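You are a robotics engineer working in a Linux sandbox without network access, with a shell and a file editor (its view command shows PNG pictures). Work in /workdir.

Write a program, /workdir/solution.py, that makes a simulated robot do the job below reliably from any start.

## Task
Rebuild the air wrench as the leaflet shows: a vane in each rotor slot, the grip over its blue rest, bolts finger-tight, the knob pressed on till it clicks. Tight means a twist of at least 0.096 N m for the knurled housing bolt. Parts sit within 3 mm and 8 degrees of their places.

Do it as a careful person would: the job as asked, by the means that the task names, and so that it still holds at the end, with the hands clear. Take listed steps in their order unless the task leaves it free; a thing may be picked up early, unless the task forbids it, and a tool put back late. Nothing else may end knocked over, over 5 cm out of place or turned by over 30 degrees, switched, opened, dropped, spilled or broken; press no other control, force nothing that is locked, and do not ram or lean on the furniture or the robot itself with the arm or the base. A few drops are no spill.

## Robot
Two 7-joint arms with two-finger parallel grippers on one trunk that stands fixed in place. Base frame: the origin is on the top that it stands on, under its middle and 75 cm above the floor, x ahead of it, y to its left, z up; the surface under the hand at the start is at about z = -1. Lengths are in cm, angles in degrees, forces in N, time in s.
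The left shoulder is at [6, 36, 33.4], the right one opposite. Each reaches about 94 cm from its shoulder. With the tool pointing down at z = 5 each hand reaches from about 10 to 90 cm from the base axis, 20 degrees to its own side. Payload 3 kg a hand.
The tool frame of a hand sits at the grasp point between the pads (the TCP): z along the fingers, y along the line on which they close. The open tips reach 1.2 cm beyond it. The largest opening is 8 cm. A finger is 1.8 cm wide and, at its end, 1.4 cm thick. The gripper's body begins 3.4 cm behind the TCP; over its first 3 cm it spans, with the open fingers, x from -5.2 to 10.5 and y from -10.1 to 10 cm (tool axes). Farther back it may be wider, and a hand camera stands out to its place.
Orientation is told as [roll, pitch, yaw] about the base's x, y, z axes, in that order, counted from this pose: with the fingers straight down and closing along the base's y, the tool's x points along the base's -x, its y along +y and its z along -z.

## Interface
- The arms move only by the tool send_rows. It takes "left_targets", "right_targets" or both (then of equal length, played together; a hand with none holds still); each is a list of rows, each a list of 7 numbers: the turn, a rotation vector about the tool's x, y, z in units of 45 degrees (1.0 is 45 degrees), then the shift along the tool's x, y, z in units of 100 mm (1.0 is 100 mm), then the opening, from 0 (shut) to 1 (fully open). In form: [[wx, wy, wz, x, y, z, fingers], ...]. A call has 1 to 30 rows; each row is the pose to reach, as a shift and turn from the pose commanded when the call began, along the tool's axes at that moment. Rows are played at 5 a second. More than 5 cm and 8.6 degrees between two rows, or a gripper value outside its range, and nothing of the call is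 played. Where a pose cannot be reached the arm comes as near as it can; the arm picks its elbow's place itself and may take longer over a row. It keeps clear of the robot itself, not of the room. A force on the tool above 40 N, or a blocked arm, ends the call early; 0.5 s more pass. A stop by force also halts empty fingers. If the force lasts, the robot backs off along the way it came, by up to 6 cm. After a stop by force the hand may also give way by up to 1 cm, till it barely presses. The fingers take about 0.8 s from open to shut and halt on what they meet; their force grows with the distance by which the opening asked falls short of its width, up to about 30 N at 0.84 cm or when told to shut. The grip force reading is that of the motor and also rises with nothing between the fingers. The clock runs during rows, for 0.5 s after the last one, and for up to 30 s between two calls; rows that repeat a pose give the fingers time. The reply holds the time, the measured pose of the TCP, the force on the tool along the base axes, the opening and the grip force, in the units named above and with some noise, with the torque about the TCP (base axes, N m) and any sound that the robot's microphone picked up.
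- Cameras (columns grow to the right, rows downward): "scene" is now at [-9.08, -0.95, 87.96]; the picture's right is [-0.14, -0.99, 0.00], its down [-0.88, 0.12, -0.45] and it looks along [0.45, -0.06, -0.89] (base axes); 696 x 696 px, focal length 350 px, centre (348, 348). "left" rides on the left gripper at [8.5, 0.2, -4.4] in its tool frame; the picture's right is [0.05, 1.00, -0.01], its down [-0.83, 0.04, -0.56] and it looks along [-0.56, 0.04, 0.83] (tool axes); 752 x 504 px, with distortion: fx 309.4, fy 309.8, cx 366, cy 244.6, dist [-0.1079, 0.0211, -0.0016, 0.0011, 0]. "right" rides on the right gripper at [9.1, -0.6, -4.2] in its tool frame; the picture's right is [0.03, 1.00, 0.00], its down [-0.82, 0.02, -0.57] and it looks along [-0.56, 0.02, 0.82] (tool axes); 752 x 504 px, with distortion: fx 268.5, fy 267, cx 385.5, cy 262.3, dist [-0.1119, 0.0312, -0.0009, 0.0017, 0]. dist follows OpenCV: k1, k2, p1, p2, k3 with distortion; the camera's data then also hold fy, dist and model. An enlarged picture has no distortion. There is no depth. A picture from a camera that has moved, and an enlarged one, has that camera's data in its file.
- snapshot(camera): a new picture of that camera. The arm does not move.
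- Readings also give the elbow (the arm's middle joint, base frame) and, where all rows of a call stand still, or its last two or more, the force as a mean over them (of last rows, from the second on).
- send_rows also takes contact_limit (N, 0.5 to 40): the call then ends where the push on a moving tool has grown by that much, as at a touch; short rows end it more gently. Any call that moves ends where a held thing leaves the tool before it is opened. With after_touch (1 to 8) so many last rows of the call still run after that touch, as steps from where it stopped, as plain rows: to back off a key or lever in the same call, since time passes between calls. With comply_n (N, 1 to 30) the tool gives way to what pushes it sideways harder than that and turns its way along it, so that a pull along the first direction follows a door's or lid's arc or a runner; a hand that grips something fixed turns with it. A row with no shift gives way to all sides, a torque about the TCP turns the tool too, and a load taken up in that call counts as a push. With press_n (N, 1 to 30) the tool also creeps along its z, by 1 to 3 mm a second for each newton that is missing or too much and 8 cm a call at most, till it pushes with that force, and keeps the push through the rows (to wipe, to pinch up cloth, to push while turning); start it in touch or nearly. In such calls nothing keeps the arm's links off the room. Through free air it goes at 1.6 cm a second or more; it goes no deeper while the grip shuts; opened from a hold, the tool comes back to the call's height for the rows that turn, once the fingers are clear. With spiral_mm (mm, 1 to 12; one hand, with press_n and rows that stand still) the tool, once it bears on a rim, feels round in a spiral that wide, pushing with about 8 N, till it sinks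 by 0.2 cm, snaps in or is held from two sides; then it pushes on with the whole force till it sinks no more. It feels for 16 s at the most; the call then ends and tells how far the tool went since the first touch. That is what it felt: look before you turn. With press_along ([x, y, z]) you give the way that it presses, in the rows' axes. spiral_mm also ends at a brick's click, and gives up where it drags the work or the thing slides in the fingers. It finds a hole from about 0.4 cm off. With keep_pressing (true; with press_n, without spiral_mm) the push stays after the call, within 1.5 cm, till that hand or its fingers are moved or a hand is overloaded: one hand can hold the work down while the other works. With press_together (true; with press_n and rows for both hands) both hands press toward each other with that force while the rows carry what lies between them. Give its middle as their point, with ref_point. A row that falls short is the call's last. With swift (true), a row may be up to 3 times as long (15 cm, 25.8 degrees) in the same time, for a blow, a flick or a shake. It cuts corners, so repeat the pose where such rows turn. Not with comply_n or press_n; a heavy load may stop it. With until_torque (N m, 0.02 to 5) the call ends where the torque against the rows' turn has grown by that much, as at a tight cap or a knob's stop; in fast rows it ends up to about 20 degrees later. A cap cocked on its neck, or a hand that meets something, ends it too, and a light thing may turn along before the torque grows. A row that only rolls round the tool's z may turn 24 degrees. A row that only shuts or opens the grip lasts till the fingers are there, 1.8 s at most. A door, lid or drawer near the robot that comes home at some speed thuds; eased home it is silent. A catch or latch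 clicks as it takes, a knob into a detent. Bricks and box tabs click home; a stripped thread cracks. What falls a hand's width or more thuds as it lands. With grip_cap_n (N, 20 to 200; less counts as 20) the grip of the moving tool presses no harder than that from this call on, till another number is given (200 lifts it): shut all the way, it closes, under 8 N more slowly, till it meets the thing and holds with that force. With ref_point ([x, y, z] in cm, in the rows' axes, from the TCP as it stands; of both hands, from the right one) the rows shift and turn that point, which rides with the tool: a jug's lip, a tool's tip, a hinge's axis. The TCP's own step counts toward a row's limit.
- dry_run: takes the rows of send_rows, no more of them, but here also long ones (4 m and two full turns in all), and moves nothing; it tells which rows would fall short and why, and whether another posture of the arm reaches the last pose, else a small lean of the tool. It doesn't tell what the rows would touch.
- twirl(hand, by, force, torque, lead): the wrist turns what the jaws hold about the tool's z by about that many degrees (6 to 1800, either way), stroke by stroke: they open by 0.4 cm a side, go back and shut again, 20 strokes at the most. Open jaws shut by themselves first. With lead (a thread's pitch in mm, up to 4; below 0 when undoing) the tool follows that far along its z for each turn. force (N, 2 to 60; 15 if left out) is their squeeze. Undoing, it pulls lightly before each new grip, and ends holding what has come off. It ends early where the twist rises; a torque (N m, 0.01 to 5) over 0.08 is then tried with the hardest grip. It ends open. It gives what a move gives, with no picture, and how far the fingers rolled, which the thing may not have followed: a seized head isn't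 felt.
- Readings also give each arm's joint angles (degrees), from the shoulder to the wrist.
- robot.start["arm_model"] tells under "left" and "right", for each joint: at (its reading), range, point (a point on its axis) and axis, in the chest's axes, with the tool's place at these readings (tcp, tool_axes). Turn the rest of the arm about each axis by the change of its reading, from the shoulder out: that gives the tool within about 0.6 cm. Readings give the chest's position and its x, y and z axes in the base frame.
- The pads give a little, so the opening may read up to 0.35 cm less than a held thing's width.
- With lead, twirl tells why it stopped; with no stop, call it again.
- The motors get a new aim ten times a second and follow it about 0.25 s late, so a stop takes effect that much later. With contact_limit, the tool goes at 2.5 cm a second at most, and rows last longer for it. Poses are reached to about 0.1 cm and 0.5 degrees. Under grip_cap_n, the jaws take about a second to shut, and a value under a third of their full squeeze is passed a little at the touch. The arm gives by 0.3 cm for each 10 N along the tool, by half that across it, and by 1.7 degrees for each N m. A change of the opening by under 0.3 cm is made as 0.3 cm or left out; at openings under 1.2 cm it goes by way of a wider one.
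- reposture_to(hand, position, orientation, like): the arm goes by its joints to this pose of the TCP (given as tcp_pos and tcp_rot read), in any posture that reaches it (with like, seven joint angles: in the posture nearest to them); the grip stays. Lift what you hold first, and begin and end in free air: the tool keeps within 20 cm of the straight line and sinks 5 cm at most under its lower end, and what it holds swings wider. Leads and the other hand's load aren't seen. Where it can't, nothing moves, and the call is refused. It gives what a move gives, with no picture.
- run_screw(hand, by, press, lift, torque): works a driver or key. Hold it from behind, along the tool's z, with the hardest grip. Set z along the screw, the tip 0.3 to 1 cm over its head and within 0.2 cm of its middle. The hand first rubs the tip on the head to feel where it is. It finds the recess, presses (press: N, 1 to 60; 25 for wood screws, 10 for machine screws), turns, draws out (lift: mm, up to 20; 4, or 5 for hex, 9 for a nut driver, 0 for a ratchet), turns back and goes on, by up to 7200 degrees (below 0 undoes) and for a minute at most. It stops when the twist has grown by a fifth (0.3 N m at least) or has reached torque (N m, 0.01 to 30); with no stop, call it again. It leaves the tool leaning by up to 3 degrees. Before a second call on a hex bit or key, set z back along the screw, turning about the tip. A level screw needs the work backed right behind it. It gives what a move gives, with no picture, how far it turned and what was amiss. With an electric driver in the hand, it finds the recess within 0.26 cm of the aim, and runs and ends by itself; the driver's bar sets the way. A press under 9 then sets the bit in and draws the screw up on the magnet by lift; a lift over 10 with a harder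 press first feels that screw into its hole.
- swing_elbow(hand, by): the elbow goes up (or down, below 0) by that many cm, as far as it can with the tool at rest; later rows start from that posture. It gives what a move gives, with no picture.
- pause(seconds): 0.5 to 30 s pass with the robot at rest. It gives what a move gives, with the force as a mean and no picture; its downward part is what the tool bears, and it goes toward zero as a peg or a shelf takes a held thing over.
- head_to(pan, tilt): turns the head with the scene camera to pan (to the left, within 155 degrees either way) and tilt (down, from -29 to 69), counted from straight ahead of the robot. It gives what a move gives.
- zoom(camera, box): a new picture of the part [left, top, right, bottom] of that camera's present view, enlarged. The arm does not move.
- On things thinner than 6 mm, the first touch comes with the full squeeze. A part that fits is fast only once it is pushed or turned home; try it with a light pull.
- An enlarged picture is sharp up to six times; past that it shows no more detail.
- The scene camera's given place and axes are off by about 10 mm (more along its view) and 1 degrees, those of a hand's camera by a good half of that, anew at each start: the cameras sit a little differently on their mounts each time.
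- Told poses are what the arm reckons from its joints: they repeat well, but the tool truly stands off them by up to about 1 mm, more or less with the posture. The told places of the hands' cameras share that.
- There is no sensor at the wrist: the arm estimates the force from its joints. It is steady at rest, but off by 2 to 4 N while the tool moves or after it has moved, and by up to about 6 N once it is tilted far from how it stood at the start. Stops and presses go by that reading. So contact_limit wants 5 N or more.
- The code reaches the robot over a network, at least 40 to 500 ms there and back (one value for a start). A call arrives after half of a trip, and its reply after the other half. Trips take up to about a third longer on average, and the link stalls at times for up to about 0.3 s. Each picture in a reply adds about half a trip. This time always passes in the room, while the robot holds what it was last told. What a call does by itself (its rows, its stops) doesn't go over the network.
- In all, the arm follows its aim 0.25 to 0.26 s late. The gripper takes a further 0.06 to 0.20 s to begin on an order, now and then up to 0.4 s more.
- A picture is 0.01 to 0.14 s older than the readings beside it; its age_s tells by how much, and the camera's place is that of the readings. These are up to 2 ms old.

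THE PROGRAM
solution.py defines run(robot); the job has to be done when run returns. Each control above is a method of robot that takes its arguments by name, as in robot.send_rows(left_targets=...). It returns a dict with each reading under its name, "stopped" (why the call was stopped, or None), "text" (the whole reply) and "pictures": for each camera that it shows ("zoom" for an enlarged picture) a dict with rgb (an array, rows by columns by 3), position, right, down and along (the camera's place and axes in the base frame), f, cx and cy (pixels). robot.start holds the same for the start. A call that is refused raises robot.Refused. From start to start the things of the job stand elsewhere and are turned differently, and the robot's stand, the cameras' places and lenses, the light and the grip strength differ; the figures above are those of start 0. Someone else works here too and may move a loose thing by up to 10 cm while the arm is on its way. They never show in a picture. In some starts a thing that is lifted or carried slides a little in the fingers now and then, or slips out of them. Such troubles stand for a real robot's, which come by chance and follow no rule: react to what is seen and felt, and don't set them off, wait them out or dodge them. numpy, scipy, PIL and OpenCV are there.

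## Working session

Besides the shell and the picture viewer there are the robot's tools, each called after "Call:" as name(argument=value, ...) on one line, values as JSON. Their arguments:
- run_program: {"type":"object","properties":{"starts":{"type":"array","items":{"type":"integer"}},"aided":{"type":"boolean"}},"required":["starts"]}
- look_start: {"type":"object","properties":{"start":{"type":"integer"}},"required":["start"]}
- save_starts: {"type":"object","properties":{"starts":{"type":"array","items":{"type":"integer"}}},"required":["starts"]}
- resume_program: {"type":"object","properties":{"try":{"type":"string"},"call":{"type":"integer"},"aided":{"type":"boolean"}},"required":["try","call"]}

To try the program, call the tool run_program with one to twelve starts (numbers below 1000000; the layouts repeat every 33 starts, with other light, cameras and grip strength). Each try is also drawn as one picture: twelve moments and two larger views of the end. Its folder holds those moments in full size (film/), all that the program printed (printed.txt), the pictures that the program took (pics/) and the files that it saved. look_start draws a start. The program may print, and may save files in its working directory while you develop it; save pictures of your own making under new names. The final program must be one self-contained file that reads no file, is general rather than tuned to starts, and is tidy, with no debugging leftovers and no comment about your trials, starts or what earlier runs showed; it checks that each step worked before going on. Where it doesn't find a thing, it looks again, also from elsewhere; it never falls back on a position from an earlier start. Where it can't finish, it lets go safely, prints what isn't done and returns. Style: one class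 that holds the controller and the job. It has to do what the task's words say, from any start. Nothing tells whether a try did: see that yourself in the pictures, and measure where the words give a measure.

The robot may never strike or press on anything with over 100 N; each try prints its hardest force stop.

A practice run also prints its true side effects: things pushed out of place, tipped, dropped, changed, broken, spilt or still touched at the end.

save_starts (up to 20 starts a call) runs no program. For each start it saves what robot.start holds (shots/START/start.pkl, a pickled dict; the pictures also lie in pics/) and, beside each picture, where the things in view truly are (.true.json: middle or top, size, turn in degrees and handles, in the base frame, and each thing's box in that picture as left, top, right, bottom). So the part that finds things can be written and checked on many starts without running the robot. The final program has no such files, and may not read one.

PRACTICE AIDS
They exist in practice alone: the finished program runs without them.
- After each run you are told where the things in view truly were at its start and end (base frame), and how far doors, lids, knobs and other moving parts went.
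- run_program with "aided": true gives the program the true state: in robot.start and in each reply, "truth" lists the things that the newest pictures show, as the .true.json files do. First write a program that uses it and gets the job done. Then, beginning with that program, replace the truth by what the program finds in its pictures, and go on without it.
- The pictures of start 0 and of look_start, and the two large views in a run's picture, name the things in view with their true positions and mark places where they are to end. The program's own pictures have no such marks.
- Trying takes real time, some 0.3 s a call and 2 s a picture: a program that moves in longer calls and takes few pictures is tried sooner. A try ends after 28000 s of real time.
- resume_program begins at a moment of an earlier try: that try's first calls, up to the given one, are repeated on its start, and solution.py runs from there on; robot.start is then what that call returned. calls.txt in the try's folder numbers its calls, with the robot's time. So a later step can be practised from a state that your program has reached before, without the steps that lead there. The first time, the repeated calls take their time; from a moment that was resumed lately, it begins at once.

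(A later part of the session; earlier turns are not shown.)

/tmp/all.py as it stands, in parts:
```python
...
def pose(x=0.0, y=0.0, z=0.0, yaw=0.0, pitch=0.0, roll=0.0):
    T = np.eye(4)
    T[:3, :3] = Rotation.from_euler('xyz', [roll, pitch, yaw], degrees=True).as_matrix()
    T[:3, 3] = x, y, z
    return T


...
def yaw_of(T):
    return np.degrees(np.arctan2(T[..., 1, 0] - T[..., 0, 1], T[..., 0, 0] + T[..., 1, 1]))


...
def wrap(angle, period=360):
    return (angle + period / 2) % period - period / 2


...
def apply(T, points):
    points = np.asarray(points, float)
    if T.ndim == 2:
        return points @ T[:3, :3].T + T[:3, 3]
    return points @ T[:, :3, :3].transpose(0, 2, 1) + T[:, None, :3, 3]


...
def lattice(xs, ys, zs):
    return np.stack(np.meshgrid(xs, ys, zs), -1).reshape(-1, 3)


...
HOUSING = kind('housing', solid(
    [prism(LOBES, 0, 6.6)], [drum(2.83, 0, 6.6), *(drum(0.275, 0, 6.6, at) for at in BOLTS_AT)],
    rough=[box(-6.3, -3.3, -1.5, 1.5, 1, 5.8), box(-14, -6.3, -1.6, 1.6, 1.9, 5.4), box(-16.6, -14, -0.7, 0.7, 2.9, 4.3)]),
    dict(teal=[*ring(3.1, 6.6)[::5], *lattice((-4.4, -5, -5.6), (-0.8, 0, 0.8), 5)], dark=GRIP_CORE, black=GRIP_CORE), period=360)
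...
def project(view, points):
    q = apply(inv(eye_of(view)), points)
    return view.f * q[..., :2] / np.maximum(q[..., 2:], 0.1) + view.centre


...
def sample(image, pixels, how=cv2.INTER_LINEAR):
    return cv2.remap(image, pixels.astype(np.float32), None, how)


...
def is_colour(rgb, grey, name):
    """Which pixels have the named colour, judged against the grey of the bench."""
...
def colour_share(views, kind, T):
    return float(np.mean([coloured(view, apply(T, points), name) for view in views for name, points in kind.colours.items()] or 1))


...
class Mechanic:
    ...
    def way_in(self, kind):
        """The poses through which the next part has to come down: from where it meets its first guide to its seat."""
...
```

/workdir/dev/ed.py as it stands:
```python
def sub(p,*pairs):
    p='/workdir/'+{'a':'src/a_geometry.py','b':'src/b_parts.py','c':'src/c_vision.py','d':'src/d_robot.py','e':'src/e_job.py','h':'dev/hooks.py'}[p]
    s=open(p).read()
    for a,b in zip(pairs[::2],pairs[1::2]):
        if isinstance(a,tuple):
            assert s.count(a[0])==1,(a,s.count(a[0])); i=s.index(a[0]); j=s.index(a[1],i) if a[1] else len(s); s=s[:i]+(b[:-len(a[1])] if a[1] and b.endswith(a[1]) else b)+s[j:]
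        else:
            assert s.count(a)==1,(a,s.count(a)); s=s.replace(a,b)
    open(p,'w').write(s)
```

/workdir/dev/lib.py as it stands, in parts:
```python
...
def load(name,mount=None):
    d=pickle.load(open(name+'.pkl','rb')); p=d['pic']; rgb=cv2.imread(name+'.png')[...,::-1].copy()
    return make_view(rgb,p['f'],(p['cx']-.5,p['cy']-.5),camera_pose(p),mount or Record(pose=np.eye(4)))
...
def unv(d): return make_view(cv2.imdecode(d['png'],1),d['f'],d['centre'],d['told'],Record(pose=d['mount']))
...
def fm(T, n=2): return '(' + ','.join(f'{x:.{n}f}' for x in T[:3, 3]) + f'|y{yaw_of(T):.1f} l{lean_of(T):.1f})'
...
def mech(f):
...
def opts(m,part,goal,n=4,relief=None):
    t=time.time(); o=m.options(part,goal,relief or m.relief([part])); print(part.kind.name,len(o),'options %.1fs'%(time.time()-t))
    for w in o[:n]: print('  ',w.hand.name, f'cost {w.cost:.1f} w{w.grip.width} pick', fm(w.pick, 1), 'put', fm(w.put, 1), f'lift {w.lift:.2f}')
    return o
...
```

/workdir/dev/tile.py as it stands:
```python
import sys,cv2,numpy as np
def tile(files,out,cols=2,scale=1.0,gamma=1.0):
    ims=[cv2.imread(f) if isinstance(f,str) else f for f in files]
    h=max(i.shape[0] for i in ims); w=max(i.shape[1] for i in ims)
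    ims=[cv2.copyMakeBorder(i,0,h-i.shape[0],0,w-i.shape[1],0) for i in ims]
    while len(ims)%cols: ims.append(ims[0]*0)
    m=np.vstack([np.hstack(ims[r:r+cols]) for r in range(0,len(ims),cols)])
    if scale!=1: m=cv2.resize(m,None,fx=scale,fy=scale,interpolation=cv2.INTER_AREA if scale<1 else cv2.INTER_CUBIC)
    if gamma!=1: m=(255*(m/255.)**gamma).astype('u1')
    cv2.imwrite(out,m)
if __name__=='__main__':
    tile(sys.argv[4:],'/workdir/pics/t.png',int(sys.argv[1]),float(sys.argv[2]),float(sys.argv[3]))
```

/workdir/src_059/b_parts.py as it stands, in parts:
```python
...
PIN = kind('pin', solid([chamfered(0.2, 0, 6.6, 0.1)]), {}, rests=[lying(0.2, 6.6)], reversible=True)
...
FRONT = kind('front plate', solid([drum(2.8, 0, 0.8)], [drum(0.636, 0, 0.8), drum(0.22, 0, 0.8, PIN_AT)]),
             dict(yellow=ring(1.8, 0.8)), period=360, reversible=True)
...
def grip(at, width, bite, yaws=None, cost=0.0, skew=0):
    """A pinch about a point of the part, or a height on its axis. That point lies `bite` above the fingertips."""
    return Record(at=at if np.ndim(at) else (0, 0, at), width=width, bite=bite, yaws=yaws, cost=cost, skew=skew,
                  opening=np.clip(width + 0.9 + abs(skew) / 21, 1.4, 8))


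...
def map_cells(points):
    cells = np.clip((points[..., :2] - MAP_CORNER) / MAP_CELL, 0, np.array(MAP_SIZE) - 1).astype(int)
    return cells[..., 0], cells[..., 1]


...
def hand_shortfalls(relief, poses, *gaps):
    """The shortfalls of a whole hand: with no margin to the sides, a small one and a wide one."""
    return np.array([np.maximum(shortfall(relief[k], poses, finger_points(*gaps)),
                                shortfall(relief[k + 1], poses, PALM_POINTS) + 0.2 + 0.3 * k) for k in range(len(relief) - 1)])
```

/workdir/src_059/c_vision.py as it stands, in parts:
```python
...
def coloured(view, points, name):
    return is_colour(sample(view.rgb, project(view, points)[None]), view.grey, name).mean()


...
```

```bash
cd /workdir/dev; export OMP_NUM_THREADS=1; sed -n '1,75p' ../src/c_vision.py; grep -n "GRIP_CORE =" ../src/*.py; cat > t68.py <<'E'
from lib import *
out=[]
for d in sorted(glob.glob('/workdir/runs/0[345]*')):
    for f in sorted(glob.glob(d+'/o*_closehousing.jpg')):
        n=f.split('/')[-1][1:5]
        try: vs,p,b=pickle.load(open(f'{d}/c{n}.pkl','rb'))
        except Exception as e: continue
        vs=[unv(v) for v in vs]; T=p['pose']
        if abs(wrap(yaw_of(inv(b)@T)))>60 or '109' in d:
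            print(d[-12:],n,fm(b,1),fm(T,1),[v.grey.round() for v in vs])
            for a in (0,120,240): print('   ',a,[[round(coloured(v,apply(b@pose(yaw=a),P),c),2) for c,P in HOUSING.colours.items()] for v in vs])
        out.append(f)
print(len(out))
E
python3 t68.py | sed 's/np.float64//g; s/array//g' | cut -c1-150 | tail -50
```

```text
# ---------------------------------------------------------------- pictures
# A view stands at told.pose @ mount.pose: where the robot says, mended by the calibration.

def make_view(rgb, f, centre, told, mount):
    pixels = rgb[::5, ::5].reshape(-1, 3) + 6.0
    grey = np.median(pixels[np.argsort(np.ptp(pixels, axis=1) / pixels.max(1))[:len(pixels) * 2 // 3]], 0)
    return Record(rgb=rgb, tone=20 * np.sqrt(rgb.astype(np.float32) + 8), f=f, centre=np.array(centre),
                  told=Record(pose=told), mount=mount, grey=grey)


def camera_pose(picture):
    T = pose(*picture['position'])
    T[:3, :3] = Rotation.from_matrix(np.array([picture[k] for k in ('right', 'down', 'along')]).T).as_matrix()
    return T


def eye_of(view):
    return view.told.pose @ view.mount.pose


def project(view, points):
    q = apply(inv(eye_of(view)), points)
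    return view.f * q[..., :2] / np.maximum(q[..., 2:], 0.1) + view.centre


def on_plane(view, pixels, z):
    C = eye_of(view)
    rays = np.c_[(pixels - view.centre) / view.f, np.ones(len(pixels))] @ C[:3, :3].T
    return C[:3, 3] + rays * (z - C[2, 3]) / rays[:, 2:]


def sample(image, pixels, how=cv2.INTER_LINEAR):
    return cv2.remap(image, pixels.astype(np.float32), None, how)


def stitch(tiles, f):
    """Joins pictures taken from one pose. Only what none of them shows is quite black."""
    spans = np.array([(np.array([[0, 0], t.rgb.shape[1::-1]]) - t.centre) / t.f for t in tiles]) * f
    centre = -spans.min((0, 1))
    size = tuple(int(n) - 2 for n in spans.max((0, 1)) + centre)
    total, weight = np.zeros((*size[::-1], 3), np.float32), np.full(size[::-1], 1e-12, np.float32)
    for t in tiles:
        warp = np.c_[np.eye(2) * f / t.f, centre - t.centre * f / t.f]
        fade = np.outer(*(np.bartlett(n + 2)[1:-1] for n in t.rgb.shape[:2])).astype(np.float32)
        total += cv2.warpAffine(np.maximum(t.rgb, 1) * fade[..., None], warp, size)
        weight += cv2.warpAffine(fade, warp, size)
    total /= weight[..., None]
    rgb = cv2.convertScaleAbs(total)
    return make_view(rgb, f, centre, tiles[0].told.pose, tiles[0].mount)


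def is_colour(rgb, grey, name):
    """Which pixels have the named colour, judged against the grey of the bench."""
    if name == 'not_red':
        return ~is_colour(rgb, grey, 'red')
    hue, saturation, value = cv2.split(cv2.cvtColor((rgb + np.float32(6)) / np.float32(grey), cv2.COLOR_RGB2HSV))
    if name in ('dim', 'dark', 'black'):
        return (value < dict(dim=0.93, dark=0.72, black=0.5)[name]) & (saturation < 0.4)
    if name == 'steel':
        return saturation < 0.3
    usual, spread, least = dict(red=(7, 23, 0.27), orange=(22, 24, 0.42), yellow=(43, 21, 0.27), wood=(38, 30, 0.17),
                                teal=(186, 22, 0.27), blue=(214, 22, 0.27))[name]
    return (abs(wrap(hue - usual)) < spread) & (saturation > least)


def coloured(view, points, name):
    return is_colour(sample(view.rgb, project(view, points)[None]), view.grey, name).mean()


def colour_share(views, kind, T):
    return float(np.mean([coloured(view, apply(T, points), name) for view in views for name, points in kind.colours.items()] or 1))


../src/b_parts.py:45:GRIP_CORE = lattice(np.arange(-12.5, -7), (-1, 0, 1), 3.8)
/055_start31 0286 (41.9,9.7,-0.1|y-108.7 l12.6) (41.9,9.6,-0.1|y131.4 l12.5) [([53., 60., 73.]), ([ 88.,  92., 112.])]
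    0 [[(0.59), (0.44), (0.44)], [(1.0), (0.83), (0.72)]]
    120 [[(0.35), (0.28), (0.28)], [(0.47), (0.67), (0.67)]]
    240 [[(0.29), (1.0), (1.0)], [(0.47), (0.67), (0.67)]]
059_start109 0971 (35.7,-48.8,-0.1|y-82.3 l10.2) (35.6,-48.6,0.1|y-82.4 l9.6) [([103., 106., 108.]), ([112., 115., 117.])]
    0 [[(0.71), (0.67), (0.67)], [(0.94), (1.0), (0.94)]]
    120 [[(0.47), (0.44), (0.44)], [(0.41), (0.78), (0.78)]]
    240 [[(0.47), (0.67), (0.67)], [(0.47), (0.94), (0.94)]]
059_start109 1046 (35.6,-48.9,-0.0|y-84.3 l9.8) (35.5,-48.7,0.1|y-84.3 l9.6) [([116., 119., 120.]), ([117., 121., 123.])]
    0 [[(0.59), (0.89), (0.67)], [(0.94), (1.0), (0.89)]]
    120 [[(0.41), (0.17), (0.17)], [(0.47), (0.89), (0.89)]]
    240 [[(0.41), (1.0), (1.0)], [(0.82), (0.56), (0.56)]]
059_start109 1083 (44.6,11.4,-0.1|y-44.8 l5.1) (44.7,11.3,0.1|y75.0 l9.7) [([124., 127., 128.]), ([122., 125., 126.])]
    0 [[(0.59), (0.89), (0.39)], [(0.59), (0.83), (0.67)]]
    120 [[(0.47), (1.0), (1.0)], [(0.41), (0.89), (0.89)]]
    240 [[(0.59), (0.0), (0.0)], [(0.29), (0.83), (0.83)]]
059_start109 1094 (44.7,11.3,0.1|y75.0 l9.7) (44.7,11.4,0.1|y-155.5 l9.7) [([123., 126., 128.]), ([110., 119., 122.])]
    0 [[(0.24), (0.11), (0.11)], [(0.82), (0.17), (0.11)]]
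    120 [[(0.29), (1.0), (1.0)], [(0.47), (1.0), (1.0)]]
    240 [[(0.76), (0.72), (0.28)], [(0.94), (1.0), (1.0)]]
059_start109 1106 (44.7,11.4,0.1|y-155.5 l9.7) (44.6,11.3,0.1|y75.0 l9.5) [([129., 133., 134.]), ([108., 110., 111.])]
    0 [[(0.18), (0.44), (0.44)], [(0.65), (0.5), (0.5)]]
    120 [[(0.47), (0.44), (0.39)], [(0.88), (1.0), (1.0)]]
    240 [[(0.29), (1.0), (1.0)], [(0.47), (0.83), (0.83)]]
059_start109 1156 (44.6,11.5,0.0|y-45.0 l9.6) (44.7,11.3,0.1|y-45.1 l9.7) [([120., 122., 123.]), ([129., 133., 134.])]
    0 [[(0.59), (0.94), (0.61)], [(0.41), (0.83), (0.72)]]
    120 [[(0.41), (1.0), (1.0)], [(0.41), (0.78), (0.78)]]
    240 [[(0.59), (0.0), (0.0)], [(0.41), (0.83), (0.83)]]
124
```

```bash
cd /workdir/dev; export OMP_NUM_THREADS=1; cat > e33.py <<'E'
from ed import sub
sub('c', "[name]) & (saturation < 0.4)", "[name]) & (saturation < 0.4) & rgb.any(-1)")
E
python3 e33.py; cat > t68.py <<'E'
from lib import *
M=[]
for d in sorted(glob.glob('/workdir/runs/0[345]*')):
    for f in sorted(glob.glob(d+'/o*_closehousing.jpg')):
        n=f.split('/')[-1][1:5]
        try: vs,p,b=pickle.load(open(f'{d}/c{n}.pkl','rb'))
        except Exception as e: continue
        vs=[unv(v) for v in vs]; T=p['pose']
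        s=[colour_share(vs,HOUSING,T@pose(yaw=a)) for a in (0,120,240)]
        M.append(s[0])
        if s[0]-max(s[1:])<0.1 or s[0]<0.42: print(d[-12:],n,fm(T,1),np.round(s,2),round(p['rest'].get('support',0),2))
print(len(M),np.percentile(M,[0,10,50]))
E
python3 t68.py; ./seg 059_start116 240 570 200 | grep -v "close\|still\|find_p\|reposture\|=====" | cut -c1-190 | head -60
```

```text
s/031_start6 0898 (38.8,-35.4,-0.5|y-75.9 l0.1) [0.55 0.16 0.54] 0.59
s/036_start1 0804 (35.4,-31.7,-0.7|y-93.3 l0.1) [0.52 0.49 0.16] 0.6
/037_start16 1243 (32.6,-31.1,-0.3|y10.9 l0.0) [0.18 0.24 0.35] 0.55
/037_start16 1275 (32.6,-31.1,-0.3|y10.7 l0.3) [0.2  0.16 0.59] 0.57
/037_start16 1306 (32.6,-31.1,-0.3|y10.8 l0.1) [0.18 0.22 0.35] 0.56
/037_start16 1338 (32.6,-31.1,-0.3|y10.8 l0.2) [0.2  0.16 0.61] 0.57
/037_start16 1371 (32.7,-31.1,-0.3|y10.8 l0.1) [0.18 0.22 0.35] 0.56
/037_start16 1403 (32.6,-31.0,-0.3|y10.7 l0.3) [0.18 0.16 0.6 ] 0.56
/037_start16 1435 (32.7,-31.1,-0.3|y10.7 l0.0) [0.19 0.23 0.35] 0.56
/037_start16 1467 (32.6,-31.1,-0.3|y10.7 l0.3) [0.19 0.16 0.59] 0.57
/037_start16 1503 (32.7,-31.1,-0.3|y10.7 l0.0) [0.18 0.22 0.35] 0.56
/037_start16 1531 (32.7,-31.0,-0.3|y10.8 l0.8) [0.17 0.23 0.42] 0.53
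/037_start16 1563 (32.7,-31.0,-0.3|y10.7 l0.3) [0.19 0.16 0.61] 0.58
/037_start16 1594 (32.7,-31.0,-0.3|y10.8 l0.8) [0.17 0.13 0.56] 0.54
s/038_start1 0914 (35.4,-31.7,-0.7|y-93.4 l0.0) [0.5  0.46 0.16] 0.6
/038_start13 0826 (41.4,-42.3,-1.0|y-95.8 l0.3) [0.11 0.19 0.14] 0.69
/038_start13 0854 (39.7,-48.2,-0.5|y-94.5 l6.2) [0.39 0.16 0.16] 0.58
/038_start17 1270 (30.9,-32.3,-0.4|y82.6 l10.4) [0.26 0.09 0.08] 0.56
/048_start17 1198 (30.9,-32.3,-0.4|y82.5 l10.4) [0.26 0.11 0.08] 0.56
/048_start18 1272 (38.1,-28.1,-0.4|y-92.8 l0.3) [0.35 0.26 0.16] 0.5
/048_start48 1088 (41.1,-26.8,-1.3|y-74.9 l0.8) [0.21 0.05 0.21] 0.62
/049_start24 0864 (25.2,-39.6,0.4|y179.9 l9.0) [0.17 0.08 0.08] 0.53
/054_start31 1177 (53.8,-59.2,3.1|y102.1 l90.0) [0.01 0.03 0.  ] 0.65
/054_start31 1316 (54.4,-60.6,3.1|y98.3 l90.1) [0.   0.02 0.  ] 0.69
/054_start31 1842 (54.9,-62.4,3.0|y103.4 l90.1) [0.03 0.02 0.02] 0.71
/055_start27 0230 (26.3,-8.0,5.7|y65.5 l68.6) [0.33 0.2  0.85] 0.63
/055_start27 0692 (26.3,-8.0,5.7|y65.5 l68.6) [0.33 0.2  0.91] 0.58
/055_start31 0286 (41.9,9.6,-0.1|y131.4 l12.5) [0.14 0.48 0.17] 0.57
/055_start31 0297 (41.9,9.6,-0.1|y131.4 l12.5) [0.25 0.58 0.21] 0.57
/055_start86 0207 (24.8,25.9,4.0|y143.5 l90.1) [0.22 0.13 0.13] 0.6
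/058_start17 0152 (31.0,-32.3,-0.4|y82.6 l10.4) [0.26 0.08 0.08] 0.56
/058_start31 0206 (32.0,-27.5,-1.0|y-96.2 l0.3) [0.48 0.4  0.13] 0.67
059_start109 0971 (35.6,-48.6,0.1|y-82.4 l9.6) [0.41 0.13 0.14] 0.65
059_start109 1083 (44.7,11.3,0.1|y75.0 l9.7) [0.13 0.14 0.58] 0.6
059_start109 1094 (44.7,11.4,0.1|y-155.5 l9.7) [0.13 0.39 0.31] 0.34
059_start109 1106 (44.6,11.3,0.1|y75.0 l9.5) [0.12 0.14 0.47] 0.58
059_start116 1988 (30.9,-32.4,-0.4|y82.6 l10.1) [0.36 0.13 0.2 ] 0.56
059_start130 0926 (32.2,-28.2,-1.3|y-95.6 l0.6) [0.02 0.2  0.21] 0.74
124 [0.         0.17538126 0.583061  ]
[252 372s]    send_rows left {} [38.31, 6.01, 13.3] F [3.3, -0.4, 0.7] gap 0.0 stopped in row 7 (left hand): the held thing left the tool; the commanded pose is now the measured one 
[252 374s] let go at (-5.91,2.48,6.56|y11.8 l8.6) F [3.3, -0.4, 0.7]
[255 378s] TROUBLE LookupError('the front plate is not in the fingers')
[292 420s] plan front plate (45.30,2.21,-0.88|y125.5 l0.2) right cost 4.0 w5.6 pick (44.7,2.1,0.7|y5.5 l4.8) put (36.2,-0.1,6.4|y146.3 l5.0) lift 0.02
[316 473s] show ok (0.01,0.01,0.01|0.1,-0.3,-0.5) sup 0.78
[323 480s] load ok (0.00,0.00,-0.01|0.0,-0.0,0.0) sup 0.79
[328 487s]   push 4N left 0.03: 5.76/1 5.13/-0 xy [-0.05  0.02] F [-1.  1. -2.]
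[330 487s] load ok (-0.00,-0.01,0.00|0.0,-0.0,0.0) sup 0.79
[348 507s]   push 6N left 0.04: 4.83/-0 0.53/2 xy [0.01 0.02] F [-3. -0. -1.]
[351 512s]    send_rows right {} [36.19, -0.15, 7.18] F [-2.9, -2.5, 3.4] gap 5.49 stopped in row 2 (right hand): the force on the tool passed its limit at 46 N (the readings are from after 
[351 514s]   push 6N left 0.76: 0.52/5 0.49/4 0.48/0 xy [0.05 0.01] F [-2. -1.  4.]
[356 520s] show ok (-0.02,-0.02,0.02|-0.1,0.2,-0.5) sup 0.76
[360 524s] load ok (-0.00,0.02,-0.02|-0.0,-0.0,0.0) sup 0.77
[364 528s] load ok (0.00,-0.01,0.02|0.0,-0.0,0.0) sup 0.78
[370 535s]   push 4N left -0.02: 5.74/-0 5.07/1 xy [0.06 0.01] F [-1. -1. -2.]
[372 535s] load ok (0.02,0.01,-0.02|0.0,-0.0,0.0) sup 0.81
[390 555s]   push 6N left 0.04: 4.75/0 0.54/0 xy [ 0.02 -0.04] F [-2. -1. -1.]
[395 567s]   push 6N left 0.78: 0.52/4 0.52/8 0.51/7 0.50/7 0.51/0 xy [-0.01 -0.02] F [-0. -2. 10.]
[400 574s] show ok (-0.01,-0.02,0.01|-0.2,-0.1,-0.6) sup 0.76
[407 582s] load ok (-0.00,0.03,0.00|-0.0,0.0,0.0) sup 0.77
[412 587s] load ok (-0.01,-0.01,-0.03|0.1,-0.0,0.0) sup 0.76
[418 594s]   push 4N left -0.05: 5.75/0 5.05/0 xy [0.1  0.05] F [-2. -0.  0.]
[420 594s] load ok (0.01,0.00,0.01|-0.0,0.0,-0.0) sup 0.80
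[438 614s]   push 6N left -0.01: 4.72/-1 0.49/-1 xy [0.04 0.03] F [-2. -1. -0.]
[441 616s]    send_rows right {} [36.18, -0.12, 7.2] F [0.7, 0.8, 1.4] gap 5.49 stopped in row 20 (right hand): the force on the tool passed its limit at 40 N (the readings are from after th
[441 621s]   push 6N left 0.76: 0.49/3 0.49/7 0.48/0 xy [0.01 0.01] F [ 1. -0.  9.]
[446 627s] show ok (-0.00,-0.03,0.01|-0.3,0.2,-0.3) sup 0.76
[450 632s] load ok (0.02,0.01,-0.02|0.0,-0.0,0.0) sup 0.78
[455 638s]   push 4N left 0.05: 5.78/0 5.15/-0 xy [ 0.04 -0.06] F [-2. -1.  0.]
[457 638s] load ok (-0.01,0.01,0.02|0.0,-0.0,0.0) sup 0.80
[475 658s]   push 6N left 0.00: 4.86/-1 0.50/-1 xy [-0.    0.04] F [-2. -3. -1.]
[478 660s]    send_rows right {} [36.14, -0.04, 7.21] F [-1.0, -0.5, 0.5] gap 5.49 stopped in row 7 (right hand): the force on the tool passed its limit at 43 N (the readings are from after 
[478 662s]   push 6N left 0.78: 0.50/3 0.48/7 0.49/0 xy [-0.04 -0.03] F [-2. -2.  6.]
[483 669s] show ok (-0.00,-0.01,-0.02|-0.5,0.1,-0.2) sup 0.73
[486 672s] load ok (0.01,0.04,-0.00|-0.0,0.1,0.0) sup 0.79
[492 678s] load ok (-0.02,-0.04,0.02|0.1,-0.1,0.0) sup 0.78
[498 686s]   push 4N left -0.07: 5.74/0 5.02/-0 xy [-0.13 -0.05] F [-2.  0.  1.]
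[500 686s] load ok (0.01,0.03,-0.01|-0.0,0.0,0.0) sup 0.79
[518 706s]   push 6N left -0.01: 4.71/-0 0.49/-0 xy [ 0.04 -0.01] F [-2. -1. -1.]
[523 718s]   push 6N left 0.74: 0.47/3 0.47/7 0.47/7 0.46/7 0.46/0 xy [-0.  0.] F [ 1.  1. 10.]
[528 724s] show ok (0.00,-0.02,-0.00|-1.2,0.3,-0.4) sup 0.74
[532 728s] load ok (0.00,0.02,-0.02|-0.0,0.0,0.0) sup 0.78
[537 735s]   push 4N left 0.02: 5.77/0 5.13/-1 xy [0.02 0.03] F [-2. -1. -2.]
[539 735s] load ok (-0.00,-0.01,-0.01|0.0,-0.0,0.0) sup 0.81
[557 755s]   push 6N left -0.04: 4.81/-1 0.46/-1 xy [-0.07  0.01] F [-2. -2. -1.]
[563 768s]   push 6N left 0.64: 0.44/3 0.44/7 0.36/5 0.35/9 0.35/9 0.37/0 xy [-0.04  0.1 ] F [ 1. -2. 12.]
[563 768s] let go at (-0.04,0.10,0.37|y-0.1 l0.2) F [2.0, -0.8, 4.1]
[568 772s] NOT SEATED front plate (-0.02,0.07,0.19|2.4,1.0,-0.1) in nose (-0.02,0.07,-0.11|y-0.3 l2.6) sup 0.78
```

```bash
cd /workdir/dev; sed -n '/def insert/,/def measure_seated/p' ../src/e_job.py; for d in ../runs/059* ../runs/054*; do echo -n "${d: -8} "; sed -n '/===== front/,/===== rotor/p' $d/log.txt | grep "push 6N\|plan front" | sed 's/.*plan front plate ([^)]*)//; s/.*push 6N//; s/pick.*put//' | head -3 | tr '\n' '|' | cut -c1-230; echo; done; python3 tile.py 1 0.5 0.9 ../runs/059_start130/o0926_close*.jpg ../runs/059_start116/o0330*.jpg ../runs/059_start116/o0568*.jpg
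```

```text
    def insert(self, way):
        """Lines the part up over its guide, lowers it by touch and lets it go."""
        hand, kind = way.hand, way.hand.load.part.kind
        lift, force = way.lift + 0.3 * (kind is VANE), 25 if kind is PIN else 10 if kind in (HOUSING, KNOB) else 6
        wiggles = () if kind in (PIN, VANE) else WIGGLES

        def hand_at(stage, height=0.0):
            return raised(self.way_in(kind)[stage], height) @ way.spin @ inv(hand.load.pose)

        def level(goal):
            return raised(hand.aim, goal[2, 3] - hand.aim[2, 3])

        def line_up(offset):
            for allowed in (0.04, 0.06, 0.09):
                tip = apply(self.way_in(kind)[0], (*PIN_AT, 0) if kind in (FRONT, CYLINDER) else (0, 0, 0))
                self.steady(hand, offset @ hand_at(0, 0.4), tip)
                if not self.measure_load(hand):
                    return False
                if miss(self.measured(hand), offset @ hand_at(0, 0.4), tip) < allowed:
                    break
            return True

        def lower():
            end = hand_at(-1, lift)
            entered = max(hand_at(0, -0.4), end, key=lambda H: H[2, 3])
            short = self.push(hand, level(entered), 10 if kind is PIN else 6 if kind is BEARING else 4, 0.15, wiggles * (kind is BEARING))
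            if short > 0.25 or entered is end or not self.measure_load(hand):
                return
            end = hand_at(-1, lift)
            for goal in [hand_at(stage) for stage in range(1, len(self.way_in(kind)) - 1)] + [end]:
                if end[2, 3] <= goal[2, 3] and self.push(hand, goal, force, 0.3, wiggles) > 0.2:
                    return

        for offset in [np.eye(4)] * 2 + [pose(*polar(0.07, a)) for a in (0, 180, 90, 270)]:
            self.show(hand, hand_at(0, 3.2))
            if norm(turn_of(inv(hand.aim) @ hand_at(0))) > 5:
                self.move(hand, hand_at(0, 3.2))
            if line_up(offset):
                lower()
            self.check_grip(hand)
            if self.measured(hand)[2, 3] < hand_at(-1, max(kind.drop, lift + (0.18 if kind is BEARING else 0.3)))[2, 3]:
                return self.let_go(hand)
            self.balked = kind is not PIN
            self.move(hand, level(hand_at(0, 1)), pace=0.5)
        raise LookupError(f'the {kind.name} does not go in')

    def on_the_wrench(self, part):
        x, y, z = middle(part) - self.nose.pose[:3, 3]
        return np.hypot(x, y) < 4 and z > -1

    def let_go(self, hand):
        part, opening = hand.load.part, hand.load.grip.opening
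        part.pose = self.measured(hand) @ hand.load.pose
        if self.on_the_wrench(part):
            self.at_seat = part
        self.move(hand, hand.aim, gap=opening)
        hand.load = None
        reached = self.reading[hand.name + '_finger_gap']
        if reached < opening - 0.3:
            self.move(hand, hand.aim, gap=reached)
        self.move(hand, raised(hand.aim, 2), pace=1)
        self.move(hand, raised(hand.aim, 4), gap=opening + 2 * (part is self.at_seat))

    def press(self, hand, part, seat, force):
        """Presses a part toward its seat with the tips of the shut fingers, where it stands highest."""
        points = apply(part.pose, ring(part.kind.rim, part.kind.height)[::2 if part.kind.rim else 99])
        top = seat[2, 3] + part.kind.height
        poses = np.array([pose(x, y, z + 1.2, yaw_of(hand.aim) + a) for x, y, z in points for a in range(0, 360, 30)])
        costs = self.awkwardness(raised(poses, top + 1.2 - poses[:, 2, 3]), self.relief([part]), 0.2, 0)[0][int(hand is self.hands[1])]
        costs += norm((poses - hand.aim)[:, :3, 0], axis=1) - 20 * poses[:, 2, 3]
        H = poses[costs.argmin()]
        if np.isfinite(costs.min()) and self.travel(hand, raised(H, 4), gap=0):
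            self.move(hand, raised(H, 0.5), pace=2)
            self.push(hand, raised(H, top + 1.2 - H[2, 3]), force, 0.25, WIGGLES * (part.kind not in (*THIN, KNOB)), beyond=0.4)
            self.move(hand, raised(H, 5), pace=2)
            self.move(hand, hand.aim, gap=5)

    def measure_seated(self, hand, part, seat):
start102  right cost 8.1 w5.6  (34.1,5.7,6.6|y-32.5 l30.0) lift 0.22| left 0.01: 4.82/-1 0.51/0 xy [0.03 0.07] F [-2.  1.  0.]| left 0.04: 0.36/0 -0.04/1 xy [-0.03  0.05] F [-1.  0.  3.]|

start104  left cost 7.1 w5.6  (32.1,0.5,6.6|y141.9 l20.0) lift 0.16| left 0.02: 4.76/1 0.52/1 xy [0.   0.02] F [-0.  1. -2.]| left -0.05: 0.36/1 -0.19/2 xy [0.01 0.04] F [-1.  1.  1.]|

start106  left cost 3.3 w5.6  (38.1,-8.7,6.8|y135.9 l20.0) lift 0.16| left 0.03: 4.86/1 0.53/1 xy [-0.05  0.04] F [-3. -1.  1.]| left 0.15: 0.36/1 0.02/5 0.01/8 0.03/1 xy [-0.07  0.03] F [-3. -2. 10.]|

start109  left cost 4.6 w5.6  (36.3,-14.6,6.9|y150.6 l30.0) lift 0.22| left 0.01: 4.76/-0 0.51/-0 xy [ 0.03 -0.02] F [-1. -0. -3.]| left 0.05: 0.36/0 -0.03/1 xy [0.02 0.04] F [ 0.  0. -2.]|

start116  left cost 7.9 w5.6  (35.3,0.2,6.4|y-173.7 l45.0) lift 0.28| right cost 4.0 w5.6  (36.2,-0.1,6.4|y146.3 l5.0) lift 0.02| left 0.04: 4.83/-0 0.53/2 xy [0.01 0.02] F [-3. -0. -1.]|

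start119  right cost 7.9 w5.6  (37.0,-11.9,7.3|y73.9 l10.0) lift 0.03| left -0.03: 4.88/0 0.47/-0 xy [0.   0.05] F [-2.  2. -0.]| left 0.19: 0.31/-0 -0.05/3 -0.07/6 -0.07/0 xy [-0.04  0.06] F [-1. -3.  6.]|

start121  left cost 4.1 w5.6  (37.3,10.1,7.2|y44.9 l20.0) lift 0.16| left -0.00: 4.76/0 0.50/2 xy [ 0.02 -0.04] F [0. 3. 0.]| left 0.00: 0.34/2 -0.14/2 xy [ 0.03 -0.02] F [ 1.  2. -1.]|

start130  right cost 6.6 w5.6  (34.4,2.2,6.3|y116.1 l20.0) lift 0.16| left 0.00: 4.82/2 1.58/3 0.50/1 xy [-0.02  0.  ] F [-2. -0.  1.]| left 0.04: 0.36/2 -0.11/2 xy [0.01 0.02] F [-0. -0.  1.]|

_start27  right cost 8.8 w5.6  (38.4,-4.4,6.8|y96.6 l10.0) lift 0.00| left -0.03: 4.79/0 0.47/-2 xy [-0. -0.] F [ 1. -3. -2.]| left 0.03: 0.33/-1 -0.27/-1 xy [0.01 0.02] F [-1. -2. -2.]|

_start28  left cost 3.9 w5.6  (36.5,-9.1,7.1|y-125.2 l20.0) lift 0.16| left -0.00: 4.88/1 3.43/3 1.97/3 1.70/3 1.44/3 1.27/3 0.95/3 0.79/3 0.62/3 0.50/2 xy [ 0.   -0.03] F [ 2. -2.  1.]| left -0.00: 0.35/3 -0.14/2 xy [ 0.02 -0.01] F [ 1. -

_start29  left cost 3.4 w5.6  (38.9,-4.3,7.0|y136.0 l20.0) lift 0.16| right cost 4.7 w5.6  (38.9,-4.3,7.0|y116.0 l20.0) lift 0.16| left 0.01: 4.85/-1 0.51/1 xy [0.07 0.04] F [-2. -2.  2.]|

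_start30  left cost 3.6 w5.6  (38.3,0.8,6.8|y-123.5 l20.0) lift 0.16| left 0.02: 4.77/0 0.52/2 xy [0.01 0.  ] F [ 3.  3. -3.]| left -0.01: 0.35/2 -0.16/1 xy [-0.02 -0.01] F [ 5.  2. -1.]|

_start31  right cost 5.7 w5.6  (34.4,2.1,6.3|y126.0 l20.0) lift 0.16| right cost 8.4 w5.6  (34.4,1.9,6.3|y86.0 l10.0) lift 0.03| left -0.03: 4.78/1 0.47/-2 xy [-0.03  0.01] F [-3.  2. -2.]|

_start32  right cost 4.0 w5.6  (37.5,0.4,6.8|y59.0 l20.0) lift 0.16| left 0.05: 4.77/0 0.55/1 xy [0.03 0.02] F [-2. -1. -4.]| left -0.11: 0.42/2 -0.25/-1 xy [ 0.03 -0.01] F [-1.  0. -3.]|

_start86  right cost 8.0 w5.6  (36.9,-11.9,7.3|y63.7 l10.0) lift 0.08| left -0.02: 4.77/-2 0.48/-3 xy [-0.06 -0.03] F [-3.  2. -1.]| left -0.02: 0.32/-3 -0.24/-2 xy [-0.04 -0.  ] F [-2. -0. -2.]|

_start88  left cost 4.1 w5.6  (37.2,10.1,7.2|y44.8 l20.0) lift 0.16| left -0.02: 4.78/1 0.48/-1 xy [ 0.03 -0.04] F [ 1.  2. -4.]| left 0.06: 0.33/-1 -0.08/4 -0.08/6 -0.09/-0 xy [ 0.02 -0.  ] F [-1.  3.  6.]|
```

View /workdir/pics/t.png

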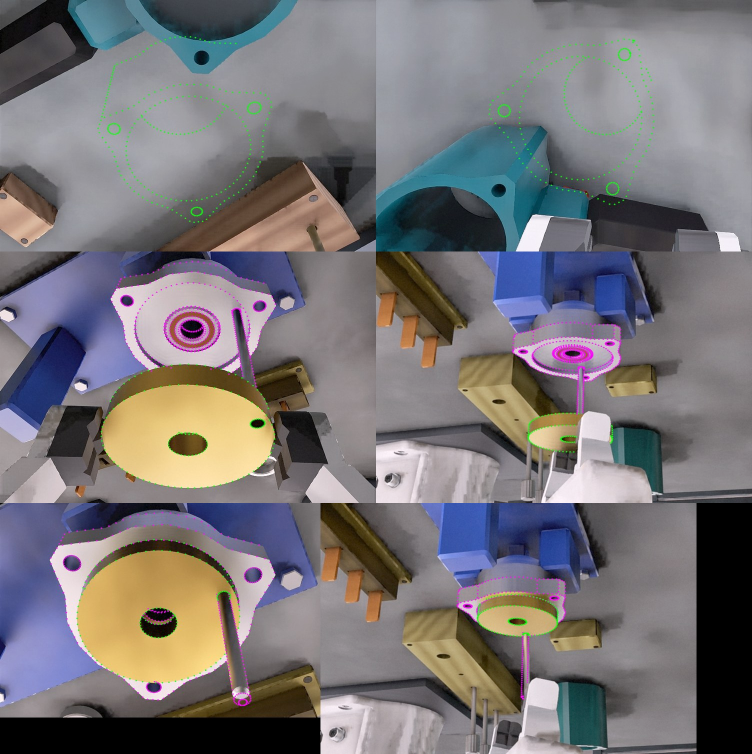

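```bash
cd /workdir/dev; grep -n "def hand_shortfalls" ../src/*.py; sed -n '/^FINGER = /,/^NOSE/p' ../src/b_parts.py | head -30; sed -n '/^def map_cells/,/^def arm_shortfall/p' ../src/[a-d]_*.py; sed -n '/def relief/,/def [a-z_]*(self/p' ../src/d_robot.py
```

```text
../src/b_parts.py:306:def hand_shortfalls(relief, poses, *gaps):
FINGER = kind('finger', solid(rough=[prism([(0, -1.2), (1.45, -1.2), (1.6, 0.6), (2.7, 2.6), (2.7, 3.4), (0, 3.4)],
                                           -0.92, 0.92, pose(yaw=90, roll=90))]), {})
PALM = kind('palm', solid(rough=[box(-1.9, 1.9, -10.2, 10.2, 3.4, 10.7)]), {})


def thinned(points, grain):
    """One point for each cell of that size: the lowest."""
    points = points[np.argsort(points[:, 2])]
    return points[np.unique((points / grain).round(), axis=0, return_index=True)[1]]


FINGER_POINTS = np.array([(x, y, z) for x in np.linspace(-0.9, 0.9, 7) for z in np.arange(-1.2, 3.4, 0.4)
                          for y in np.linspace(0, np.interp(z, (-1.2, 0.6, 2.6), (1.45, 1.6, 2.7)), 6)])
PALM_POINTS = np.vstack([
    lattice(np.linspace(-1.85, 1.85, 7), np.linspace(-10.2, 10.2, 35), 3.5),
    [(side * (1.85 + (z - 3.5) * (0.23 - 0.011 * abs(y))), y, z) for side in (-1, 1) for y in np.linspace(-10.2, 10.2, 27) for z in range(4, 11)],
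    lattice(np.linspace(3, 5.25, 4), np.linspace(-1.7, 1.7, 7), (4.4, 5.6, 6.8, 8.1)),
    apply(pose(-9.35, 0, 6.55, pitch=-34), lattice(*[np.linspace(-1.4, 1.4, 5)] * 3)), line((-8.3, 0, 6.8), (-3, 0, 8.8))[:, :3],
    lattice(np.linspace(-3.8, 3.8, 7), range(-9, -3), 11),
    *(circle(min(z / 2.4, 5.8), z)[::4, :3] for z in range(11, 34, 3))])
ARM_POINTS = np.vstack([*(apply(pose(y=y, roll=90), ring(5.3, 0)[::5]) for y in range(-5, 14, 3)),
                        *(apply(pose(x, 1, pitch=90), ring(6.5, 0)[::5]) for x in range(8, 27, 4))])
SLIDES = sorted(lattice((0, -0.6, 0.6), (0, -0.6, 0.6, -1.2, 1.2, -1.8), np.arange(-45, 46, 9)),
                key=lambda slide: norm(slide / (0.7, 0.9, 14)))


def finger_points(*gaps):
    one = np.vstack([FINGER_POINTS + (0, gap / 2, 0) for gap in gaps])
    return np.vstack([one, one * (1, -1, 1)])

def map_cells(points):
    cells = np.clip((points[..., :2] - MAP_CORNER) / MAP_CELL, 0, np.array(MAP_SIZE) - 1).astype(int)
    return cells[..., 0], cells[..., 1]


def stamp(heights, points):
    np.maximum.at(heights, map_cells(points), points[:, 2])


def shortfall(heights, poses, points):
    """By how much each pose has to rise before all its points are above the map."""
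    P = apply(poses, points)
    return (heights[map_cells(P)] - P[..., 2]).max(-1)


def arm_shortfall(heights, hand, poses, swell=1.3):
    def relief(self, without=(), coming=()):
        """The heights of all that stands on the bench, widened by each of the margins."""
        heights = np.full(MAP_SIZE, self.bench + (11 if self.wood is None else 0), np.float32)
        x, y = np.indices(MAP_SIZE) * MAP_CELL + MAP_CORNER[:, None, None]
        from_arm = np.hypot(np.maximum(x - 6, 0), abs(y) - 36)
        heights[from_arm < 10.3] = 16
        heights[(x > 73) | (from_arm < 6.5) | ((x < 6) & (abs(y) < 5.5))] = WALL
        heights[(x < 16) & (abs(abs(y) - 36) < 10) & (heights < 0.2)] = 0.2
        if self.leaflet is not None:
            foot, other_foot = self.leaflet[:2]
            along = unit(other_foot - foot)
            side = (x - foot[0]) * along[0] + (y - foot[1]) * along[1]
            back = (x - foot[0]) * along[1] - (y - foot[1]) * along[0]
            under, depth = (side > 0.6) & (side < norm(other_foot - foot) - 0.6), norm(self.leaflet[4] - foot)
            heights[under] = np.maximum(heights[under], self.bench + 2.8 * np.minimum(back, depth - back)[under])
        if self.wood is not None:
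            stamp(heights, self.wood)
        for part in [*self.known(), *coming]:
            if all(part is not gone for gone in without):
                stamp(heights, skin(part))
        heights = cv2.morphologyEx(heights, cv2.MORPH_CLOSE, np.ones((3, 3)))
        return [grow(heights, margin / MAP_CELL) for margin in MARGINS]

    def routes(self, hand, start, goal, relief, load=None):
```

```bash
cd /workdir/dev; export OMP_NUM_THREADS=1; sed -n '298,312p' ../src/b_parts.py; grep -n "^MAP_\|^MARGINS\|def narrowly" -A1 ../src/*.py | cut -c1-160; sed -n '/^def grow/,/^def /p' ../src/*.py; cat > t69.py <<'E'
from lib import *
F=sorted(glob.glob('/workdir/runs/059_start116/s02_*.pkl'),key=lambda f:float(f.split('_')[-1][:-4])); m=mech(F[-1])
part=[p for p in m.spare if p.kind is FRONT][0]; print(fm(part.pose))
relief=m.relief([part]); o=opts(m,part,m.way_in(FRONT)[-1],6)
pin=[p for p in m.placed if p.kind is PIN][0]; top=apply(pin.pose,(0,0,6.6))
for w in o[:6]: print(apply(inv(w.put),top).round(2), np.round(hand_shortfalls(relief,w.put,w.grip.opening),2))
i,j=map_cells(top)
for r in relief[:2]: print((r[i-4:i+5,j-4:j+5]>top[2]-.5).astype(int))
E
python3 t69.py
```

```text
    return (heights[map_cells(rays)] > rays[..., 2]).any(0).mean()


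def narrowly(relief):
    """The same maps with smaller margins, for when there is no other way."""
    return relief[:1] + relief[:3]


def hand_shortfalls(relief, poses, *gaps):
    """The shortfalls of a whole hand: with no margin to the sides, a small one and a wide one."""
    return np.array([np.maximum(shortfall(relief[k], poses, finger_points(*gaps)),
                                shortfall(relief[k + 1], poses, PALM_POINTS) + 0.2 + 0.3 * k) for k in range(len(relief) - 1)])
../src/b_parts.py:266:MAP_CORNER, MAP_CELL, MAP_SIZE = np.array([-20, -90]), 0.15, (720, 1200)
../src/b_parts.py:267:MARGINS = 0, 0.4, 0.9, 1.6
../src/b_parts.py-268-WALL = 99
--
../src/b_parts.py:301:def narrowly(relief):
../src/b_parts.py-302-    """The same maps with smaller margins, for when there is no other way."""
def grow(image, radius):
    size = 2 * int(round(radius)) + 1
    return cv2.dilate(image, cv2.getStructuringElement(cv2.MORPH_ELLIPSE, (size, size)))


def zones_of(kind, views, masks, bench):
(45.30,2.21,-0.88|y125.5 l0.2)
front plate 116 options 3.7s
   right cost 4.0 w5.6 pick (44.7,2.1,0.7|y5.5 l4.8) put (36.2,-0.1,6.4|y146.3 l5.0) lift 0.02
   right cost 4.0 w5.6 pick (44.7,2.4,0.7|y-14.5 l4.8) put (36.0,-0.3,6.4|y126.3 l5.0) lift 0.02
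   right cost 4.5 w5.6 pick (45.3,2.2,0.6|y5.5 l4.8) put (35.7,0.2,6.4|y146.3 l5.0) lift 0.07
   left cost 4.5 w5.6 pick (44.7,2.1,0.7|y5.5 l4.8) put (36.2,-0.1,6.4|y146.3 l5.0) lift 0.02
   right cost 4.7 w5.6 pick (44.8,2.2,0.7|y0.5 l9.8) put (36.1,-0.1,6.5|y141.3 l10.0) lift 0.03
   left cost 4.8 w5.6 pick (44.7,2.4,0.7|y-14.5 l4.8) put (36.0,-0.3,6.4|y126.3 l5.0) lift 0.02
[-0.95  2.05  4.18] [0.9  1.26 3.67]
[-1.57  1.52  4.12] [0.85 1.2  1.56]
[-1.55  2.05  4.18] [0.9  1.26 1.61]
[-0.95  2.05  4.18] [0.9  1.26 3.67]
[-1.56  1.94  3.98] [0.73 1.14 1.55]
[-1.57  1.52  4.12] [0.85 1.2  1.56]
[[0 0 0 0 0 0 0 0 0]
 [0 0 0 0 0 0 0 0 0]
 [0 0 0 0 1 1 0 0 0]
 [0 0 0 1 1 1 0 0 0]
 [0 0 0 1 1 1 1 0 0]
 [0 0 0 1 1 1 0 0 0]
 [0 0 0 0 0 0 0 0 0]
 [0 0 0 0 0 0 0 0 0]
 [0 0 0 0 0 0 0 0 0]]
[[0 0 1 1 1 1 1 1 0]
 [0 1 1 1 1 1 1 1 1]
 [1 1 1 1 1 1 1 1 1]
 [1 1 1 1 1 1 1 1 1]
 [1 1 1 1 1 1 1 1 1]
 [1 1 1 1 1 1 1 1 1]
 [1 1 1 1 1 1 1 1 1]
 [0 1 1 1 1 1 1 1 0]
 [0 0 0 1 1 1 0 0 0]]
```

```bash
cd /workdir/dev; export OMP_NUM_THREADS=1; cat > e34.py <<'E'
from ed import sub
sub('c', "[name]) & (saturation < 0.4) & rgb.any(-1)", "[name]) & (saturation < 0.4)",
"""    return is_colour(sample(view.rgb, project(view, points)[None]), view.grey, name).mean()
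""", '''    """The share of the points that show the colour. The black beyond the picture's edge counts only half."""
    rgb = sample(view.rgb, project(view, points)[None])
    return (is_colour(rgb, view.grey, name) * np.where(rgb.any(-1), 1, 0.5)).mean()
''')
sub('b', """    lattice(np.linspace(-1.85, 1.85, 7), np.linspace(-10.2, 10.2, 35), 3.5),
""", """    lattice(np.linspace(-1.85, 1.85, 13), np.linspace(-3.9, 3.9, 27), 3.5),
    *(lattice(np.linspace(-1.85, 1.85, 7), side * np.linspace(4.2, 10.2, 11), 3.5) for side in (-1, 1)),
""")
E
python3 e34.py; grep -n "PALM_POINTS" ../src/*.py | cut -c1-170; python3 t69.py | head -14; python3 t68.py
```

```text
../src/b_parts.py:112:PALM_POINTS = np.vstack([
../src/b_parts.py:204:        bulk = np.vstack([finger_points(g.opening if g.skew else g.width + 0.3), PALM_POINTS[::3] - (0, 0, 0.3)])
../src/b_parts.py:310:                                shortfall(relief[k + 1], poses, PALM_POINTS) + 0.2 + 0.3 * k) for k in range(len(relief) - 1)])
../src/d_robot.py:152:        bulk = [finger_points(1, 4.5, 8), PALM_POINTS]
../src/d_robot.py:184:        if max(shortfall(relief[0], goal, PALM_POINTS), arm_shortfall(relief[0], hand, goal, 1)) > 0:
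../src/e_job.py:520:            free = shortfall(relief[0], starts, np.vstack([finger_points(gap)[::7], PALM_POINTS[::5]])) < 0
(45.30,2.21,-0.88|y125.5 l0.2)
front plate 72 options 4.1s
   right cost 5.2 w5.6 pick (45.1,2.3,0.7|y-14.5 l9.8) put (35.8,0.0,6.4|y126.3 l10.0) lift 0.08
   right cost 5.4 w5.6 pick (45.4,2.2,0.6|y-19.5 l9.8) put (35.6,0.3,6.4|y121.3 l10.0) lift 0.14
   right cost 5.7 w5.6 pick (45.2,2.2,0.7|y-14.5 l14.8) put (35.7,0.1,6.4|y126.3 l15.0) lift 0.12
   right cost 6.0 w5.6 pick (45.3,2.2,0.6|y-14.5 l4.8) put (35.7,0.2,6.4|y126.3 l5.0) lift 0.34
   left cost 6.8 w5.6 pick (45.3,2.2,0.6|y-14.5 l4.8) put (35.7,0.2,6.4|y126.3 l5.0) lift 0.34
   right cost 6.9 w5.6 pick (44.8,2.4,0.7|y-19.5 l9.8) put (35.9,-0.2,6.5|y121.3 l10.0) lift 0.53
[-2.31  1.52  3.91] [0.68 1.08 1.55]
[-2.73  1.36  3.88] [0.14 1.08 1.49]
[-2.72  1.52  3.65] [0.12 0.95 1.41]
[-2.17  1.52  4.12] [0.87 1.2  1.58]
[-2.17  1.52  4.12] [0.87 1.2  1.58]
[-2.13  1.36  3.88] [0.68 1.09 1.49]
s/031_start6 0898 (38.8,-35.4,-0.5|y-75.9 l0.1) [0.75 0.43 0.69] 0.59
/037_start16 1243 (32.6,-31.1,-0.3|y10.9 l0.0) [0.36 0.29 0.68] 0.55
/037_start16 1275 (32.6,-31.1,-0.3|y10.7 l0.3) [0.31 0.47 0.72] 0.57
/037_start16 1306 (32.6,-31.1,-0.3|y10.8 l0.1) [0.36 0.26 0.68] 0.56
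/037_start16 1338 (32.6,-31.1,-0.3|y10.8 l0.2) [0.32 0.47 0.74] 0.57
/037_start16 1371 (32.7,-31.1,-0.3|y10.8 l0.1) [0.36 0.27 0.68] 0.56
/037_start16 1403 (32.6,-31.0,-0.3|y10.7 l0.3) [0.31 0.47 0.73] 0.56
/037_start16 1435 (32.7,-31.1,-0.3|y10.7 l0.0) [0.37 0.27 0.68] 0.56
/037_start16 1467 (32.6,-31.1,-0.3|y10.7 l0.3) [0.31 0.47 0.72] 0.57
/037_start16 1503 (32.7,-31.1,-0.3|y10.7 l0.0) [0.36 0.26 0.68] 0.56
/037_start16 1531 (32.7,-31.0,-0.3|y10.8 l0.8) [0.42 0.39 0.69] 0.53
/037_start16 1563 (32.7,-31.0,-0.3|y10.7 l0.3) [0.31 0.47 0.74] 0.58
/037_start16 1594 (32.7,-31.0,-0.3|y10.8 l0.8) [0.4  0.44 0.71] 0.54
/038_start13 0826 (41.4,-42.3,-1.0|y-95.8 l0.3) [0.25 0.44 0.24] 0.69
/048_start48 1088 (41.1,-26.8,-1.3|y-74.9 l0.8) [0.29 0.36 0.33] 0.62
/054_start31 1177 (53.8,-59.2,3.1|y102.1 l90.0) [0.09 0.25 0.  ] 0.65
/054_start31 1316 (54.4,-60.6,3.1|y98.3 l90.1) [0.11 0.25 0.  ] 0.69
/054_start31 1842 (54.9,-62.4,3.0|y103.4 l90.1) [0.14 0.27 0.05] 0.71
/055_start27 0230 (26.3,-8.0,5.7|y65.5 l68.6) [0.64 0.36 0.86] 0.63
/055_start27 0692 (26.3,-8.0,5.7|y65.5 l68.6) [0.63 0.36 0.91] 0.58
/055_start31 0286 (41.9,9.6,-0.1|y131.4 l12.5) [0.42 0.53 0.3 ] 0.57
/055_start31 0297 (41.9,9.6,-0.1|y131.4 l12.5) [0.25 0.72 0.51] 0.57
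/055_start86 0207 (24.8,25.9,4.0|y143.5 l90.1) [0.51 0.41 0.29] 0.6
059_start109 1083 (44.7,11.3,0.1|y75.0 l9.7) [0.44 0.28 0.61] 0.6
059_start109 1094 (44.7,11.4,0.1|y-155.5 l9.7) [0.46 0.54 0.36] 0.34
059_start109 1106 (44.6,11.3,0.1|y75.0 l9.5) [0.44 0.25 0.6 ] 0.58
059_start130 0926 (32.2,-28.2,-1.3|y-95.6 l0.6) [0.13 0.42 0.46] 0.74
124 [0.09259259 0.36056645 0.75136166]
```

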